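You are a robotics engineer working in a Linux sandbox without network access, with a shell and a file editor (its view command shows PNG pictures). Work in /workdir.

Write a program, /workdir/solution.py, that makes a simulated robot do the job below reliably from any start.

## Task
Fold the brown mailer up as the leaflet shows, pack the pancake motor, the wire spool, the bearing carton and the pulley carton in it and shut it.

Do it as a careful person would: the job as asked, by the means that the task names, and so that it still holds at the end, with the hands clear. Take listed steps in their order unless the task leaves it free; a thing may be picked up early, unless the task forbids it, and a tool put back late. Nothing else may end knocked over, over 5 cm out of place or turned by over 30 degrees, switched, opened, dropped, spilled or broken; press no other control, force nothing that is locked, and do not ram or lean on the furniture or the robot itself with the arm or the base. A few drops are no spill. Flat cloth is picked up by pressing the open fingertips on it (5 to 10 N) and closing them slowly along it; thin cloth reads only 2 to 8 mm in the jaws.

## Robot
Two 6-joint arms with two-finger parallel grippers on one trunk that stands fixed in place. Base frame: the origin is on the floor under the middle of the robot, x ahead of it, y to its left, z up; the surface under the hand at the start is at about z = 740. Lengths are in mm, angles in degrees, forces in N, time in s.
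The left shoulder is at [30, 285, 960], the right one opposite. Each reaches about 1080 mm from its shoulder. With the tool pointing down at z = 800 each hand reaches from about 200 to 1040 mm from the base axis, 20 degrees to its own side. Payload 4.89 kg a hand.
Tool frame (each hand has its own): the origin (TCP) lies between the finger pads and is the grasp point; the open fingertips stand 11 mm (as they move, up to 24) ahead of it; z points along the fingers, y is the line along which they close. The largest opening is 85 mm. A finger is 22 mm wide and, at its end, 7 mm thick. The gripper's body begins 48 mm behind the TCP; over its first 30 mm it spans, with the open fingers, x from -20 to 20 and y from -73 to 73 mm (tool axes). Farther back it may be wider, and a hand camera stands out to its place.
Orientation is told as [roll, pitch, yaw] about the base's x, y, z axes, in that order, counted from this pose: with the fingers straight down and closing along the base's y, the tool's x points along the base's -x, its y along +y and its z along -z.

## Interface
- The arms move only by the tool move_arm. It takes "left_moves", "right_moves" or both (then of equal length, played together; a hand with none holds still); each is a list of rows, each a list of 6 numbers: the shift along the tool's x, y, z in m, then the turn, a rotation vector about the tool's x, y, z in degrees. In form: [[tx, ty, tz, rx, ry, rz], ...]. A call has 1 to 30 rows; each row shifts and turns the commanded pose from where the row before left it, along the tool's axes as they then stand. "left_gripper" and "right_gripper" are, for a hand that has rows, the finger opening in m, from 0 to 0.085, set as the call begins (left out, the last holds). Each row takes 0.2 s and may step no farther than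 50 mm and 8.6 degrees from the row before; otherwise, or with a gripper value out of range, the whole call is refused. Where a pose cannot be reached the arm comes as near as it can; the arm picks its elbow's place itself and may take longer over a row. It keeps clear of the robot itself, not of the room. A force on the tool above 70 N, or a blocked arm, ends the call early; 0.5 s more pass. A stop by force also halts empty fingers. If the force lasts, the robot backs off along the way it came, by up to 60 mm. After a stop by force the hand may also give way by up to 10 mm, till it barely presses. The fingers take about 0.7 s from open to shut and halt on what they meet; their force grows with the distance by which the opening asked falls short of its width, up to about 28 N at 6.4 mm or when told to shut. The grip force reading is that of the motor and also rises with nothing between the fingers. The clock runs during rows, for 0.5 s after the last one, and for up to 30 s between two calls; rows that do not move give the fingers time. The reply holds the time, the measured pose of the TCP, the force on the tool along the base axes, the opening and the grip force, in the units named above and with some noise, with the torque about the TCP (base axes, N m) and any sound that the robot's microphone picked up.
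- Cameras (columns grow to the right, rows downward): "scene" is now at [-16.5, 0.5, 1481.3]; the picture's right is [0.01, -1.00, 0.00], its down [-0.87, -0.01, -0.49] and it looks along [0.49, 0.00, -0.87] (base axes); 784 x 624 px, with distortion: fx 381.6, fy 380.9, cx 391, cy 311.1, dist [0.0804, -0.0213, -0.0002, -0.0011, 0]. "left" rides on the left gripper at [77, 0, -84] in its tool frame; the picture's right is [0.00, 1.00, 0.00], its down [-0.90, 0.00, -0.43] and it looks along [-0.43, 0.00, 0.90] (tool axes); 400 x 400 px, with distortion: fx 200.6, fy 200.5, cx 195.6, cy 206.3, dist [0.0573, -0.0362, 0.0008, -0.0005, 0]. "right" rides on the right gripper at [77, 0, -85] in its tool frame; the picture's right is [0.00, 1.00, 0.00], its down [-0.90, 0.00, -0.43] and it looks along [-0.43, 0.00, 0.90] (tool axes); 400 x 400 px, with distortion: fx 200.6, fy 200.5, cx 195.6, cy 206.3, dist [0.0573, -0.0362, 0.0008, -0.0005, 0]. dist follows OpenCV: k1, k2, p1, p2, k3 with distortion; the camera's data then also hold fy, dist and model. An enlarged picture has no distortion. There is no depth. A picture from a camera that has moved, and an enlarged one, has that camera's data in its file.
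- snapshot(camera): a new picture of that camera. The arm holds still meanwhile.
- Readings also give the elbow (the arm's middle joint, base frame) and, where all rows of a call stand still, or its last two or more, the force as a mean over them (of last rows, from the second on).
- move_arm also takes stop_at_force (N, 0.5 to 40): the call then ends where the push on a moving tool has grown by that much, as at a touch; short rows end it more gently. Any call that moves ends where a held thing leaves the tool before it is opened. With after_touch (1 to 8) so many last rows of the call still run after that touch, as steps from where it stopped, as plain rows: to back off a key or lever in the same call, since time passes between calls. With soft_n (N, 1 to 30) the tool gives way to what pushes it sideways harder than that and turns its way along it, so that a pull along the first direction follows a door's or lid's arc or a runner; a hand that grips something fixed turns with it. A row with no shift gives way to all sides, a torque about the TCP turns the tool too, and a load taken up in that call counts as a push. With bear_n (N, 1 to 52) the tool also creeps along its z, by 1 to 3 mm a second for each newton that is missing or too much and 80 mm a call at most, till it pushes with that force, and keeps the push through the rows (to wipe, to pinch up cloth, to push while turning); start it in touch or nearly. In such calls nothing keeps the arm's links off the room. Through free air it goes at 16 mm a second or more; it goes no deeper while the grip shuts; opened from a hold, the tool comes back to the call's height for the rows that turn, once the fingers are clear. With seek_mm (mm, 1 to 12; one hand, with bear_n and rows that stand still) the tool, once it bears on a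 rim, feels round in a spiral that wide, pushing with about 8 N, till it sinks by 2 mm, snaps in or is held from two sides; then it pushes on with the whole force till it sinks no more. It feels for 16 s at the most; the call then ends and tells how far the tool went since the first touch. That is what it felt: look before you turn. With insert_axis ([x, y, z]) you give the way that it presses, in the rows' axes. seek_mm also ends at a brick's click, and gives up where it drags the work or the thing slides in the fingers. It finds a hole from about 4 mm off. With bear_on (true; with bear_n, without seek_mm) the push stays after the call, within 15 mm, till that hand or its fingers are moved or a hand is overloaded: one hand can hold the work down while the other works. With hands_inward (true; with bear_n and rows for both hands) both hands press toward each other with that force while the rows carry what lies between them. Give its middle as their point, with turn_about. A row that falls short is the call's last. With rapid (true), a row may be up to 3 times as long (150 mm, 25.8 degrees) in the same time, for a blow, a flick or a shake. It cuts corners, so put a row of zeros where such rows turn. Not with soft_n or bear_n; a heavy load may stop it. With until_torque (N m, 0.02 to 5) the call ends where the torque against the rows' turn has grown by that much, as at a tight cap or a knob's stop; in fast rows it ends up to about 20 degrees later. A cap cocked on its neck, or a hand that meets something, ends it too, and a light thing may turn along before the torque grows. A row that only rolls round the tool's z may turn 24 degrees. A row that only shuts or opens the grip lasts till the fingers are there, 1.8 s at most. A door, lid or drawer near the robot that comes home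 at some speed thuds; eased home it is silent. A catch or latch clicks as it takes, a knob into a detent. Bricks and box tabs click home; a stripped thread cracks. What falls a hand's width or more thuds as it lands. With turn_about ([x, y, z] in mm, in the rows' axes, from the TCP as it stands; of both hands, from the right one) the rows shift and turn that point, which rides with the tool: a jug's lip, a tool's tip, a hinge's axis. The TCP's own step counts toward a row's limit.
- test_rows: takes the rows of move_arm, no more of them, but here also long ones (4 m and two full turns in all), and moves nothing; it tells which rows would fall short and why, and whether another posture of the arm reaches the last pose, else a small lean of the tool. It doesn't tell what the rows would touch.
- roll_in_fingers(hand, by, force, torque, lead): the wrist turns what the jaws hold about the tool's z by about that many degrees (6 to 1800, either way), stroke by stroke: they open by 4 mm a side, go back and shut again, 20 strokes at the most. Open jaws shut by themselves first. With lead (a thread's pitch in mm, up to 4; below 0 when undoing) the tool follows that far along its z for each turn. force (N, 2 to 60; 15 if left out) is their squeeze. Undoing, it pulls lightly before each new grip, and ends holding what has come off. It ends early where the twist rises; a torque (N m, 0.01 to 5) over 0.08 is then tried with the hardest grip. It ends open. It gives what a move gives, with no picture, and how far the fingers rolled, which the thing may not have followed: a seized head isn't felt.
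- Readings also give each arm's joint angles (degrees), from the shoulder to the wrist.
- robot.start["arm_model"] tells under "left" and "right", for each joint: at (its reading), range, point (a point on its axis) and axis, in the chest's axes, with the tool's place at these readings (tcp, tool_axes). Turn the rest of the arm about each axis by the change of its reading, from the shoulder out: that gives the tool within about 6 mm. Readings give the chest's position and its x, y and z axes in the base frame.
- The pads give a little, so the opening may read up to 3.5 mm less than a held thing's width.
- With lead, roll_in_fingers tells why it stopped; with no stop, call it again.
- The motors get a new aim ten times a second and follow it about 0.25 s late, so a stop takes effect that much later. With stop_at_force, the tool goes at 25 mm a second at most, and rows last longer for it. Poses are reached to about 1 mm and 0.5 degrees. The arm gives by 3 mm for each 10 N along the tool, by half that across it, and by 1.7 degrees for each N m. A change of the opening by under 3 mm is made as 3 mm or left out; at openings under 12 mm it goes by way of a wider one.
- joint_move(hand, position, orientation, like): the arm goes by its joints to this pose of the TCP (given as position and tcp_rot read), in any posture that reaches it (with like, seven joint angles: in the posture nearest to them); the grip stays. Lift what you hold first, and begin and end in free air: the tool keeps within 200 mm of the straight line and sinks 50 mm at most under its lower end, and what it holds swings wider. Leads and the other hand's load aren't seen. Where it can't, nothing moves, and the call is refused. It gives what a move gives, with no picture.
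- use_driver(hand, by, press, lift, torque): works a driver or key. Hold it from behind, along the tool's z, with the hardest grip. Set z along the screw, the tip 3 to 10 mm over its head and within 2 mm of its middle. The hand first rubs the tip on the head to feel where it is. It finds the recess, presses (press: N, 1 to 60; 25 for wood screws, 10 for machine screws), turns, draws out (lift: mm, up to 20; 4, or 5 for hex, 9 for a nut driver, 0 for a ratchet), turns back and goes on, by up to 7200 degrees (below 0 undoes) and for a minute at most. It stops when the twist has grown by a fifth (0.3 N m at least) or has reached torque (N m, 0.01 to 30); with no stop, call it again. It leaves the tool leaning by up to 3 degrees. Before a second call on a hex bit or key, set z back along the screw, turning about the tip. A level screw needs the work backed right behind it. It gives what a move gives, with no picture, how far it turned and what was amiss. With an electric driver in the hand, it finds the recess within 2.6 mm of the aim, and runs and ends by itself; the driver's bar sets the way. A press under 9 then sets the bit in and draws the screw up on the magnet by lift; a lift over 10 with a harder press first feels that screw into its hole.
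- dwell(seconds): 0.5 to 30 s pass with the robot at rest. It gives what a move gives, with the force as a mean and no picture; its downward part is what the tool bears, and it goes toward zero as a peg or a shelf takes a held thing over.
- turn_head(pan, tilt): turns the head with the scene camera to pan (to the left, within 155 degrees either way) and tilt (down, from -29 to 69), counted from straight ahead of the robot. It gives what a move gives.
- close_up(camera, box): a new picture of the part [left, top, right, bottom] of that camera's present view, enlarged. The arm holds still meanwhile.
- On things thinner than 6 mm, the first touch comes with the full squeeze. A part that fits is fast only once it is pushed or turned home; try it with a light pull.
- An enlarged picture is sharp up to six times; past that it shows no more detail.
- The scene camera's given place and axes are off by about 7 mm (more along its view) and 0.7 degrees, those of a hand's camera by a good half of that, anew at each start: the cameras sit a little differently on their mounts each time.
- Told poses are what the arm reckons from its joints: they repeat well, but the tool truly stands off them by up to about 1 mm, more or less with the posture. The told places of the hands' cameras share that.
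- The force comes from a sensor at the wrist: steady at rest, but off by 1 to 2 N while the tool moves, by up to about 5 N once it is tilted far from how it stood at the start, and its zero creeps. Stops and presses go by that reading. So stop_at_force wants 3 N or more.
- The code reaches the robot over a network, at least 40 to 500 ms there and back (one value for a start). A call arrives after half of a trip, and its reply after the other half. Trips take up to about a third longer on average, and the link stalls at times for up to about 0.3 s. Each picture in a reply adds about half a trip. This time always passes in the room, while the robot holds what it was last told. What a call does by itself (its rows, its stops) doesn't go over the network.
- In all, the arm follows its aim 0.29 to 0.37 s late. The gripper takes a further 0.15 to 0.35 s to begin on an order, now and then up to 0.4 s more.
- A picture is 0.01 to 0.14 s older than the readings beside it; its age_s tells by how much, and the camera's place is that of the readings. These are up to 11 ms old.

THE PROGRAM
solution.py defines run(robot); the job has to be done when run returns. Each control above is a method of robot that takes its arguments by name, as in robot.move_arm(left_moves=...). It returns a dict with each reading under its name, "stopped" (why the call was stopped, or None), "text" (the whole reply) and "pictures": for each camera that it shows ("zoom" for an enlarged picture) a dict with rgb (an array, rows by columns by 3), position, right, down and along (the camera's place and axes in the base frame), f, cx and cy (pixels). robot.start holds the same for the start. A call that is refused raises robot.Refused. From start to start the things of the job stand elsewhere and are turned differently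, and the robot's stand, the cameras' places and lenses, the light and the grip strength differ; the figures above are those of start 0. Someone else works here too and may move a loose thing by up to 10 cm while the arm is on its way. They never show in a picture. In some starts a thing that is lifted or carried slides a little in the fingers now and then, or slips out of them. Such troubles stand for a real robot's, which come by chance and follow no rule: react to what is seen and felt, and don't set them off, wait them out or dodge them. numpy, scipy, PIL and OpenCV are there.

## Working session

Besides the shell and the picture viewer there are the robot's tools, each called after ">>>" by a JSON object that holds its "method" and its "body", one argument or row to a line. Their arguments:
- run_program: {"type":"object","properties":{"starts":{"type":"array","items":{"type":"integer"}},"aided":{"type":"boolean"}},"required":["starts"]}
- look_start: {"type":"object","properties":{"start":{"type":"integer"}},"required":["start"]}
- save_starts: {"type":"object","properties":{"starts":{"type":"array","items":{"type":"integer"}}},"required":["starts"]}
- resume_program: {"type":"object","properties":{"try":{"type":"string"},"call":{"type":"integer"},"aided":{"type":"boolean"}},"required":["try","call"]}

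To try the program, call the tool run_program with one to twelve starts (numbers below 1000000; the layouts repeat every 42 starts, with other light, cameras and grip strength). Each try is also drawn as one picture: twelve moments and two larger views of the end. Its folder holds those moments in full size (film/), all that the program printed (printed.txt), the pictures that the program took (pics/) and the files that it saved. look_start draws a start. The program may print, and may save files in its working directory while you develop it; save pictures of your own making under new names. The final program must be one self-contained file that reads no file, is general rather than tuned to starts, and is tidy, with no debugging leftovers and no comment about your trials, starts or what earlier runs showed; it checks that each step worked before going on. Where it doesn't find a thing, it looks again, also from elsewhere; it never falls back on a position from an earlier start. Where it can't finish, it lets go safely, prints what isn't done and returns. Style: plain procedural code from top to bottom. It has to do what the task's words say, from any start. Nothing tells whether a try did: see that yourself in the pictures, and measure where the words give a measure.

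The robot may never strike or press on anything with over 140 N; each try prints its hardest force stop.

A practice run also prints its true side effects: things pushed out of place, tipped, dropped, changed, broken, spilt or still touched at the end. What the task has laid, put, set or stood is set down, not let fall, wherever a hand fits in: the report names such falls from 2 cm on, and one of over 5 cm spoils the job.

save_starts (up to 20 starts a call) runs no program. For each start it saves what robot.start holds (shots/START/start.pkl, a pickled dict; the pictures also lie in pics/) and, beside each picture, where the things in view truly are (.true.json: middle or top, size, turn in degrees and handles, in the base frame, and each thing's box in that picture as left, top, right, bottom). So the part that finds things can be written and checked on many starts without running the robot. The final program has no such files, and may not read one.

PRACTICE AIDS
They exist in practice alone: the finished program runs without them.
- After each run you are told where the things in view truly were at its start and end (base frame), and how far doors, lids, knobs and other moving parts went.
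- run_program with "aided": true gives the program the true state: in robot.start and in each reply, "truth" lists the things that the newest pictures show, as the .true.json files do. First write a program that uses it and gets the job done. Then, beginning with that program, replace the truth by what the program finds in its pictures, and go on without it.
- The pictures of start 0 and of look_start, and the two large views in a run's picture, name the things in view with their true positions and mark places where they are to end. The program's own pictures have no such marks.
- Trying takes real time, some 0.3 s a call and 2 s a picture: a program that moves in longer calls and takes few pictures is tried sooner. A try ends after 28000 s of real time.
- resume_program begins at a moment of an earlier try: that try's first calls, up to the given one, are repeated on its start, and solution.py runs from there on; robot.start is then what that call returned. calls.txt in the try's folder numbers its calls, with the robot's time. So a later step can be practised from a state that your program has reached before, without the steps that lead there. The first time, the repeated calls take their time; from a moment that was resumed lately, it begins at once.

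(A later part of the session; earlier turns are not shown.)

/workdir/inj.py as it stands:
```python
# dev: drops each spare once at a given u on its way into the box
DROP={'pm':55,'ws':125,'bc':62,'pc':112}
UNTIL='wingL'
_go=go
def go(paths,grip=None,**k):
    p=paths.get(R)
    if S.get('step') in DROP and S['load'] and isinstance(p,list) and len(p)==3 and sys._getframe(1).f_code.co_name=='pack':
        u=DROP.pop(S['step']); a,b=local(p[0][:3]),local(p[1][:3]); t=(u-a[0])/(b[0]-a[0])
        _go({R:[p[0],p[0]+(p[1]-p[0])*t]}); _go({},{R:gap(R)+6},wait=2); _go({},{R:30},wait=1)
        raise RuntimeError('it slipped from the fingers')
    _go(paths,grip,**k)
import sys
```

```bash
cd /workdir && ls && cat fin.sh && wc -l m1.py m2.py dev.py inj.py
```

```text
c1.py
dev.py
e1.py
e2.py
e3.py
e4.py
e5.py
f1.py
f2.py
fin.sh
g1.py
g2.py
h1.py
h2.py
inj.py
lib.py
m1.py
m2.py
mk.py
mk.sh
mock.py
pics
runs
sheet.py
shots
solution.py
start0
t1.py
tmp
u.py
v.py
vt.py
x1.py
#!/bin/sh
# builds the tidy final program
cd /workdir && python3 -c "
s=open('m1.py').read().rstrip()+'\n\n\n'+open('m2.py').read().strip()+'\n'
compile(s,'s','exec'); open('solution.py','w').write(s)" && wc solution.py && md5sum solution.py
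  471 m1.py
  660 m2.py
   71 dev.py
   12 inj.py
 1214 total
```

```bash
cd /workdir && cat m1.py
```

```text
"""Folds a roll-end tuck-top mailer with two arms, packs four spares in it and shuts it.

Places on the mailer are told in its own frame: u to the right, v toward the lid, w up from the table.
Directions in the plane are degrees from u. A pose is (x, y, z, heading of the camera's side, lean toward x,
lean toward y) in the base frame. Folded card springs back by two fifths, so every crease is bent well past
the angle that it is to keep.
"""
import re

import cv2
import numpy as np
from scipy.ndimage import map_coordinates
from scipy.spatial.transform import Rotation

L, R = HANDS = 'left', 'right'
SIDE = {L: -1, R: 1}
OTHER = {L: R, R: L}
TABLE = 740
PARK = {L: (440, 450, 970, -270, 0, 0), R: (430, -120, 970, -90, 0, 0)}
WORK_AREA = 350, 150, -90  # the middle of the area that is searched for the mailer
FLAT = 342, 190, -70  # where the flat mailer is in easy reach
NEAR, FAR = (305, 205, -90), (466, 205, -90)  # where it has room behind it, and in front of it
MIDDLE = 420, 170, -90  # where both hands reach its lid
HELD = 116  # how far open the lid is held while its wings are folded
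TRIES = 5
S = {}  # the robot, its last reply, the commanded poses and what is known of the mailer and the cameras


# ---------------------------------------------------------------- geometry

def vec(*x):
    return np.array(x, float)


def cs(deg):
    return vec(np.cos(np.radians(deg)), np.sin(np.radians(deg)))


def turned(axis, deg):
    c, s = cs(deg)
    x, y, z = axis
    return c * np.eye(3) + s * np.array([[0, -z, y], [z, 0, -x], [-y, x, 0]]) + (1 - c) * np.outer(axis, axis)


def rz(deg):
    return turned((0, 0, 1), deg)


def wrapped(deg, near, period=360):
    return near + (deg - near + period / 2) % period - period / 2


def attitude(pose):
    """The tool's axes at a pose, as columns."""
    return Rotation.from_rotvec([-pose[5], pose[4], 0], degrees=True).as_matrix() @ rz(pose[3]) @ np.diag([1., -1, -1])


def as_pose(position, axes, heading):
    """The pose with these tool axes whose heading lies nearest to the given one."""
    up = -axes[:, 2]
    lean = up[:2] / max(np.hypot(*up[:2]), 1e-9) * np.degrees(np.arccos(np.clip(up[2], -1, 1)))
    x = Rotation.from_rotvec([lean[1], -lean[0], 0], degrees=True).apply(axes[:, 0])
    return vec(*position, wrapped(np.degrees(np.arctan2(x[1], x[0])), heading), *lean)


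def box_frame():
    return S['box']['x'], S['box']['y'], S['box']['yaw']


def note_frame(frame):
    S['box'].update(zip(('x', 'y', 'yaw'), frame))


def local(point):
    x, y, yaw = box_frame()
    return (point - vec(x, y, TABLE)) @ rz(yaw)


def at(point, cam, lean=(0, 0), spot=(0, 0, 24), tilt=0, frame=None):
    """The pose that puts a spot of the tool (by default the shut fingertips) at a point of the mailer's frame.

    cam: direction of the camera's side; lean: direction and angle; tilt: a further lean toward the robot.
    """
    x, y, yaw = frame or box_frame()
    axes = rz(yaw) @ turned((1, 0, 0), tilt) @ attitude((0, 0, 0, cam, *(cs(lean[0]) * lean[1])))
    return as_pose(vec(x, y, TABLE) + rz(yaw) @ vec(*point) - axes @ vec(*spot), axes, cam + yaw)


def moved(pose, shift):
    return pose + vec(*(rz(S['box']['yaw']) @ vec(*shift)), 0, 0, 0)


def tip(opening):
    """How far the fingertips stand ahead of the TCP."""
    return np.sqrt(57.5 ** 2 - (opening / 2 - 5.7) ** 2) - 33.2


def pad(cam, toward, opening, back=0):
    """The end of the pad of the finger that stands in this direction from the tool's middle."""
    return 0, opening / 2 * np.sign(cs(cam - 90) @ cs(toward)), tip(opening) + back


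def flank(cam, toward):
    """The outer edge of the shut fingertips in this direction."""
    return 0, 6.5 * np.sign(cs(cam - 90) @ cs(toward)), 24


def bulge(direction, cam, lean, tilt=0):
    """How far the shut fingertips stand out from their middle in a direction."""
    corners = np.array([(x, s * y, z) for x in (-11, 11) for s in (-1, 1) for y, z in ((6.5, 0), (13, -6))])
    return (corners @ attitude(at((0, 0, 0), cam, lean, tilt=tilt, frame=(0, 0, 0))).T @ direction).max()


def arc(crease, out, angle, radius, behind=0):
    """A point on a flap that has been raised from the table by an angle, or so far behind it."""
    c, s = cs(angle)
    return vec(*(vec(*crease) + cs(out) * (radius * c + behind * s)), 1.5 + radius * s - behind * c)


def on_lid(u, along, inside, opening):
    """A point of the lid, counted from its hinge, when it stands open by an angle."""
    c, s = cs(opening)
    return vec(u, 56.5 - along * c - inside * s, 59.5 + along * s - inside * c)


# ---------------------------------------------------------------- moving

def measured(hand, heading):
    axes = Rotation.from_euler('xyz', S['reply'][hand + '_tcp_rot'], degrees=True).as_matrix() @ np.diag([-1., 1, -1])
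    return as_pose(S['reply'][hand + '_position'], axes, heading)


def force(hand):
    return vec(*S['reply'][hand + '_contact_force']) @ rz(S['box']['yaw'])


def gap(hand):
    return S['reply'][hand + '_opening']


def loaded():
    """Whether the right hand still has the spare that it took."""
    return bool(S['load']) and abs(gap(R) - S['load']) < 3.5


def require(condition, trouble):
    if not condition:
        raise RuntimeError(trouble)


def row(a, b):
    axes = attitude(a)
    turn = Rotation.from_matrix(axes.T @ attitude(b)).as_rotvec(degrees=True)
    return np.r_[axes.T @ (b[:3] - a[:3]) / 1000, turn].tolist()


def go(paths, grip=None, step=45, wait=0, gently=False):
    """Move hands through their poses together, in rows of at most `step` mm, then stand for `wait` rows.

    A gentle move may end early, at a touch.
    """
    grip = grip or {}
    paths = {h: np.atleast_2d(paths.get(h, S['cmd'][h])) for h in HANDS if h in paths or h in grip}
    plan = [dict(S['cmd'])]
    for i in range(max(map(len, paths.values()))):
        start = plan[-1]
        ways = {h: path[min(i, len(path) - 1)] - start[h] for h, path in paths.items()}
        rows = max(max(np.linalg.norm(w[:3]) / step, np.linalg.norm(w[3:]) / 8.2, 1) for w in ways.values())
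        rows = int(np.ceil(rows - 1e-6))
        plan += [{**start, **{h: start[h] + w * k / rows for h, w in ways.items()}} for k in range(1, rows + 1)]
    plan = plan[1:] + plan[-1:] * wait
    part, rest = [S['cmd']] + plan[:30], plan[30:]
    moves = {h + '_moves': [row(a[h], b[h]) for a, b in zip(part, part[1:])] for h in paths}
    moves.update({h + '_gripper': opening / 1000 for h, opening in grip.items()})
    if gently:
        moves['stop_at_force'] = 6
    reply = S['reply'] = S['robot'].move_arm(**moves)
    S['clicks'] += str(reply.get('heard')).count('click')
    S['cmd'] = dict(part[-1])
    for h in HANDS:
        if reply['stopped'] or h + ' hand out of reach' in reply['text']:
            S['cmd'][h] = measured(h, part[len(part) // 2][h][3])
    if reply['stopped'] and not gently:
        require('left the tool' in reply['text'], 'a hand met something')  # a flap that is let go is no mishap
        require(not S['load'] or loaded(), 'it slipped from the fingers')
        for h in set(HANDS) - set(paths):  # a stop slackens the other arm too
            go({h: part[-1][h]}, step=5)
        reached = re.search(r'stopped in row (\d+)', reply['text'])
        rest = plan[min(int(reached[1]) if reached else 30, len(plan)) - 1:]
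    if rest:
        go({h: [poses[h] for poses in rest] for h in paths}, grip)


def shift(hand, by, **options):
    go({hand: moved(S['cmd'][hand], by)}, **options)


def dwell(seconds):
    S['reply'] = S['robot'].dwell(seconds=seconds)


def park(*hands):
    go({h: moved(S['cmd'][h], (0, 0, max(0, TABLE + 175 - S['cmd'][h][2]))) for h in hands})
    go({h: PARK[h] for h in hands})


# ---------------------------------------------------------------- the mailer's shape

def mirrored(half):
    return half + [(-u, v) for u, v in half[::-1]]


def blank():
    """Each panel's parent, a point of its crease, its direction from the crease, and its outline when flat."""
    panels = {
        'base': (None, (0, 0), 0, mirrored([(93.3, -56.5), (93.3, 56.5)])),
        'front': ('base', (0, -56.5), -90, mirrored([(90, -114.5), (90, -56.5)])),
        'back': ('base', (0, 56.5), 90, mirrored([(90, 56.5), (90, 114.5)])),
        'lid': ('back', (0, 114.5), 90, mirrored([(82, 114.5), (82, 224)])),
        'tuck': ('lid', (0, 224), 90, mirrored([(77, 224), (77, 256), (71.5, 269), (56, 275.6)])),
    }
    ear = [(90, 58), (138, 58), (142, 62), (142, 97.5), (117, 110.3), (90, 112.4)]
    wing = [(82, 117), (96, 121), (109, 130.5), (118, 142), (131, 163), (131, 199), (82, 217)]
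    for side, su in SIDE.items():
        for name, parent, crease, outline in (
                ('front ear', 'front', 90, [(u, -v) for u, v in ear]),
                ('back ear', 'back', 90, ear),
                ('wing', 'lid', 82, wing),
                ('outer', 'base', 93.3, [(93.3, -57.5), (151.3, -57.5), (151.3, 57.5), (93.3, 57.5)]),
                ('top', side + ' outer', 151.3, [(151.3, -54), (158, -54), (158, 54), (151.3, 54)]),
                ('inner', side + ' top', 158, [(158, -54), (213.9, -50.7), (213.9, 50.7), (158, 54)])):
            panels[f'{side} {name}'] = parent, (su * crease, 0), 90 - 90 * su, [(su * u, v) for u, v in outline]
    return panels


def outline_samples():
    """Points along every panel's outline: their places, the direction of the edge, and the panel's number."""
    points, tangents, owners = [], [], []
    for number, (_, _, _, outline) in enumerate(PANELS.values()):
        corners = np.array([(u, v, 0.) for u, v in outline])
        for a, b in zip(corners, np.roll(corners, -1, axis=0)):
            length = np.linalg.norm(b - a)
            count = max(1, int(length / 6))
            points += [a + (b - a) * (k + .5) / count for k in range(count)]
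            tangents += [(b - a) / length] * count
            owners += [number] * count
    return np.array(points), np.array(tangents), np.array(owners)


PANELS = blank()
POINTS, TANGENTS, OWNERS = outline_samples()
FACES = POINTS - (0, 0, 1.5), POINTS + (0, 0, 1.5)


def placed(box, points, owners=OWNERS):
    """Where points of the flat blank lie in the base frame, given the box's place and crease angles."""
    turns, shifts = {None: rz(box['yaw'])}, {None: vec(box['x'], box['y'], TABLE + 1.5)}
    for name, (parent, crease, out, _) in PANELS.items():
        fold = turned(vec(*cs(out - 90), 0), box[name]) if box.get(name) else np.eye(3)
        turns[name] = turns[parent] @ fold
        shifts[name] = shifts[parent] + turns[parent] @ (vec(*crease, 0) - fold @ vec(*crease, 0))
    turns, shifts = (np.array([table[name] for name in PANELS]) for table in (turns, shifts))
    return np.einsum('nij,nj->ni', turns[owners], points) + shifts[owners]


def expect(angles, spread=0):
    """Note the angles that creases should now have, and by how much they may differ."""
    S['box'].update(angles)
    S['spread'].update(dict.fromkeys(angles, spread))


# ---------------------------------------------------------------- seeing

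def project(view, points):
    """The pixels of base-frame points; not a number for those far outside the picture."""
    x, y, z = (np.subtract(points, view['position']) @ view[axis] for axis in ('right', 'down', 'along'))
    z = np.where(z > np.hypot(x, y) / 1.7, z, np.nan)
    x, y = x / z, y / z
    k1, k2, p1, p2, k3 = view['dist']
    r2 = x * x + y * y
    gain = 1 + k1 * r2 + k2 * r2 ** 2 + k3 * r2 ** 3
    x, y = x * gain + 2 * p1 * x * y + p2 * (r2 + 2 * x * x), y * gain + p1 * (r2 + 2 * y * y) + 2 * p2 * x * y
    return np.stack([x * view['f'] + view['cx'], y * view['fy'] + view['cy']], axis=-1)


def unproject(view, pixels, height):
    """The (x, y) at which the rays of pixels pass a height."""
    lens = np.array([[view['f'], 0, view['cx']], [0, view['fy'], view['cy']], [0, 0, 1]])
    flat = cv2.undistortPoints(np.reshape(pixels, (-1, 1, 2)).astype(float), lens, np.array(view['dist']))[:, 0]
    rays = flat @ [view['right'], view['down']] + view['along']
    return (view['position'] + rays * (height - view['position'][2]) / rays[:, 2:])[:, :2]


def corrected(view, fix):
    """The view with its camera shifted along, and turned about, its own axes."""
    axes = np.array([view['right'], view['down'], view['along']])
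    right, down, along = Rotation.from_rotvec(fix[3:], degrees=True).as_matrix() @ axes
    return {**view, 'position': view['position'] + fix[:3] @ axes, 'right': right, 'down': down, 'along': along}


def analysed(view, camera):
    """The view with its colours told against those of the mat, which takes out the camera's colour cast."""
    rgb = view['rgb'].astype(np.float32)
    red, light, blue = cv2.split(cv2.GaussianBlur(rgb, (0, 0), 1) + 4)
    red, blue = np.log(red / light), np.log(blue / light)
    green = (red < -.08) & (red > -.45) & (blue < .03) & (light > 70) & (light < 245)
    if green.sum() > 2000:
        S['tint'][camera] = [np.median(channel[green]) for channel in (red, light, blue)]
    mat_red, mat_light, mat_blue = S['tint'].get(camera, (-.23, 165, -.09))
    red, light, blue = red - mat_red, light / mat_light, blue - mat_blue
    return {**corrected(view, S['fix'][camera]), 'red': red, 'blue': blue, 'light': light,
            'mat': (red < .11) & (np.abs(blue) < .14) & (red - blue < .2) & (light > .29),
            'card': (red > .12) & (red - blue > .33) & (red - blue < 1),
            'coolness': cv2.GaussianBlur(rgb[..., 2] - rgb[..., 0] * np.exp(mat_blue - mat_red - .56), (0, 0), .7)}


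def picture(camera):
    return analysed(S['robot'].snapshot(camera=camera)['pictures'][camera], camera)


def sample(image, pixels, order=0):
    pixels = np.nan_to_num(pixels, nan=-9)
    return map_coordinates(image.astype(np.float32), [pixels[..., 1], pixels[..., 0]], order=order)


def silhouette(view, box):
    body = np.zeros(view['mat'].shape, np.uint8)
    faces = np.array([project(view, placed(box, face)) for face in FACES])
    seen = np.isfinite(faces).all(axis=(0, 2))
    for number in np.unique(OWNERS[seen]):
        corners = faces[:, seen & (OWNERS == number)].reshape(-1, 2)
        cv2.fillConvexPoly(body, cv2.convexHull((corners * 8).astype(np.int32)), 1, shift=3)
    return body


def outline_matches(view, box, reach):
    """Points of the mailer's silhouette, each with the place near it where the picture passes from card to mat."""
    under, over, ahead = (project(view, placed(box, points)) for points in (*FACES, FACES[1] + TANGENTS))
    seen = np.isfinite(under + over + ahead).all(axis=1)
    normals = (ahead - over)[:, ::-1] * (1, -1) / np.linalg.norm(ahead - over, axis=1, keepdims=True)
    for number in np.unique(OWNERS[seen]):
        own = seen & (OWNERS == number)
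        normals[own] *= np.sign(np.sum((over[own] - over[own].mean(axis=0)) * normals[own], axis=1))[:, None]
    upper = np.sum((over - under) * normals, axis=1, keepdims=True) > 0
    points, pixels = np.where(upper, FACES[1], FACES[0]), np.where(upper, over, under)
    body = silhouette(view, box)
    free = seen & (sample(body, pixels + 2 * normals) + sample(body, pixels + 5 * normals) == 0)
    steps = np.arange(-reach - 4, reach + 4.1, .5)
    lines = pixels[:, None] + steps[:, None] * normals[:, None]
    cool, mat, card = sample(view['coolness'], lines, 1), sample(view['mat'], lines) > 0, sample(view['card'], lines) > 0
    rise, steps = cool[:, 9:-7] - cool[:, 7:-9], steps[8:-8]
    before, after = np.roll(rise, 1, axis=1), np.roll(rise, -1, axis=1)
    edges = mat[:, 14:-2] & (card[:, 3:-13] | card[:, :-16]) & (rise > 3) & (rise >= before) & (rise > after)
    edges[:, [0, -1]] = False
    best = np.arange(len(rise)), np.argmax(edges * rise * (1 - .5 * np.abs(steps) / reach), axis=1)
    offsets = (steps + .25 * (after - before) / np.maximum(2 * rise - before - after, 1e-3))[best]
    found = free & edges[best]
    shown = free & (mat | card)[:, [0, -1]].all(axis=1)
    return points[found], OWNERS[found], (pixels + offsets[:, None] * normals)[found], normals[found], np.sum(shown | found)


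def fit(views, box, spread, mount=0., reaches=(14, 8, 4, 2.5)):
    """Fit the box's entries named in `spread`, and the camera's mount, to the outline that the views show.

    Gives the box, the mount's correction and the share of the outline that lies where it should.
    """
    start = np.r_[[box[name] for name in spread], np.zeros(6 if mount else 0)]
    sigma = np.r_[list(spread.values()), mount * vec(1, 1, 1, .12, .12, .12)][:len(start)]

    def unpacked(x):
        return {**box, **dict(zip(spread, x))}, [corrected(view, x[-6:]) if mount else view for view in views]

    def misses(x):
        now, seen = unpacked(x)
        return np.nan_to_num(np.concatenate([np.sum((project(view, placed(now, points, owners)) - edge) * normals, axis=1)
                                             for view, (points, owners, edge, normals, _) in zip(seen, matches)]))

    x = start.copy()
    for reach in reaches:
        now, seen = unpacked(x)
        matches = [outline_matches(view, now, reach) for view in seen]
        for _ in range(3):
            miss = misses(x)
            slopes = np.stack([(misses(x + step) - miss) * 100 for step in np.eye(len(x)) / 100], axis=1)
            weights = 1 / (1 + (miss * 4 / reach) ** 2)
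            x -= np.linalg.solve(slopes.T * weights @ slopes + np.diag(sigma ** -2.),
                                 slopes.T @ (weights * miss) + (x - start) / sigma ** 2)
    return unpacked(x)[0], x[-6:], np.sum(np.abs(misses(x)) < 1.5) / max(sum(match[4] for match in matches), 40)


def search(view, box, reach=120, turn=40):
    """The place and turn near the box's at which it covers most card and least mat."""
    middles = np.array([POINTS[OWNERS == number].mean(axis=0) for number in range(len(PANELS))])[OWNERS]
    inside = (POINTS + (middles - POINTS) * np.resize((.15, .6), len(POINTS))[:, None])[::3]
    worth = cv2.GaussianBlur(view['card'] - 2 * view['mat'].astype(np.float32), (0, 0), 2)
    shifts = np.array([(dx, dy, 0) for dx in range(-reach, reach + 1, 8) for dy in range(-reach, reach + 1, 8)])
    yaws = box['yaw'] + np.arange(-turn, turn + 1, 5)
    clouds = [placed({**box, 'yaw': yaw}, inside, OWNERS[::3]) for yaw in yaws]
    scores = np.array([sample(worth, project(view, cloud + shifts[:, None])).sum(axis=1) for cloud in clouds])
    i, j = np.unravel_index(scores.argmax(), scores.shape)
    return {**box, 'x': box['x'] + shifts[j, 0], 'y': box['y'] + shifts[j, 1], 'yaw': yaws[i]}


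def likeliest(view, box, name, low, high):
    """The angle of a crease at which the mailer covers most card and least mat; in doubt, the expected one."""
    angles = np.r_[box[name], np.arange(low, high + 1, 4)]
    worth = view['card'].astype(int) - view['mat']
    scores = [np.sum(worth * silhouette(view, {**box, name: angle})) - 3 * abs(angle - box[name]) for angle in angles]
    return angles[np.argmax(scores)]


def match(view, doubts):
    """The box as a view shows it, and how well that fits. `doubts` gives ranges for creases that may have failed."""
    spread = {name: width for name, width in S['spread'].items() if width}
    results = []
    for wide in (False, True):
        box, _, quality = fit([view], search(view, S['box']) if wide else S['box'], spread)
        if doubts:
            for name, (low, high) in doubts.items():
                box[name] = likeliest(view, box, name, low, high)
            box, _, quality = fit([view], box, spread)
        results.append((quality, box))
        if quality > .75:
            break
    return max(results, key=lambda result: result[0])


def look(hand, doubts=None):
    """Bring the mailer's place and angles up to date from a hand's camera; if need be, from higher up."""
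    pose = S['cmd'][hand]
    for rise in (0, 60, 120):
        if rise:
            go({hand: moved(pose, (0, 0, rise))})
        quality, box = match(picture(hand), doubts)
        if quality > .55:
            S['box'] = box
            return
    raise RuntimeError('the mailer was not where it should be')


def verify(hand, least, trouble):
    """Look at the creases that this step was to fold and require that they stand at the least angle."""
    look(hand, S['doubts'])
    require(min(S['box'][name] for name in S['doubts']) > least, trouble)


def find_mailer():
    """Find the blank from the head, or else from a raised hand; then each hand views it from three sides.

    These views also show how each hand's camera sits on its mount.
    """
    for camera in ('scene', L):
        if camera == L:
            go({L: at((0, 0, 300), -90), R: PARK[R]}, {L: 85}, wait=1)
        view = picture(camera)
        box, _, quality = fit([view], search(view, S['box'], 200, 55), {'x': 20, 'y': 20, 'yaw': 10}, reaches=(6, 3))
        if quality > .4:
            break
    require(quality > .4, 'the flat mailer was not seen')
    S['box'] = box
    for hand in HANDS:
        su, views, frame = SIDE[hand], [], (*at((0, 50, 0), 0)[:2], -90)
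        for point, cam in (((-60 * su, -10, 150), -90 - 85 * su), ((0, 20, 200), -90), ((60 * su, -10, 150), -90 + 90 * su)):
            go({hand: at(point, cam, frame=frame)}, {hand: 85}, wait=1)
            views.append(picture(hand))
        box, fix, quality = fit(views, S['box'], {'x': 20, 'y': 20, 'yaw': 5}, 4., (24, 12, 6, 3, 2.5))
        require(quality > .75, 'the views of the mailer did not agree')
        S['box'], S['fix'][hand] = box, S['fix'][hand] + fix
        if hand == L:
            park(L)
```

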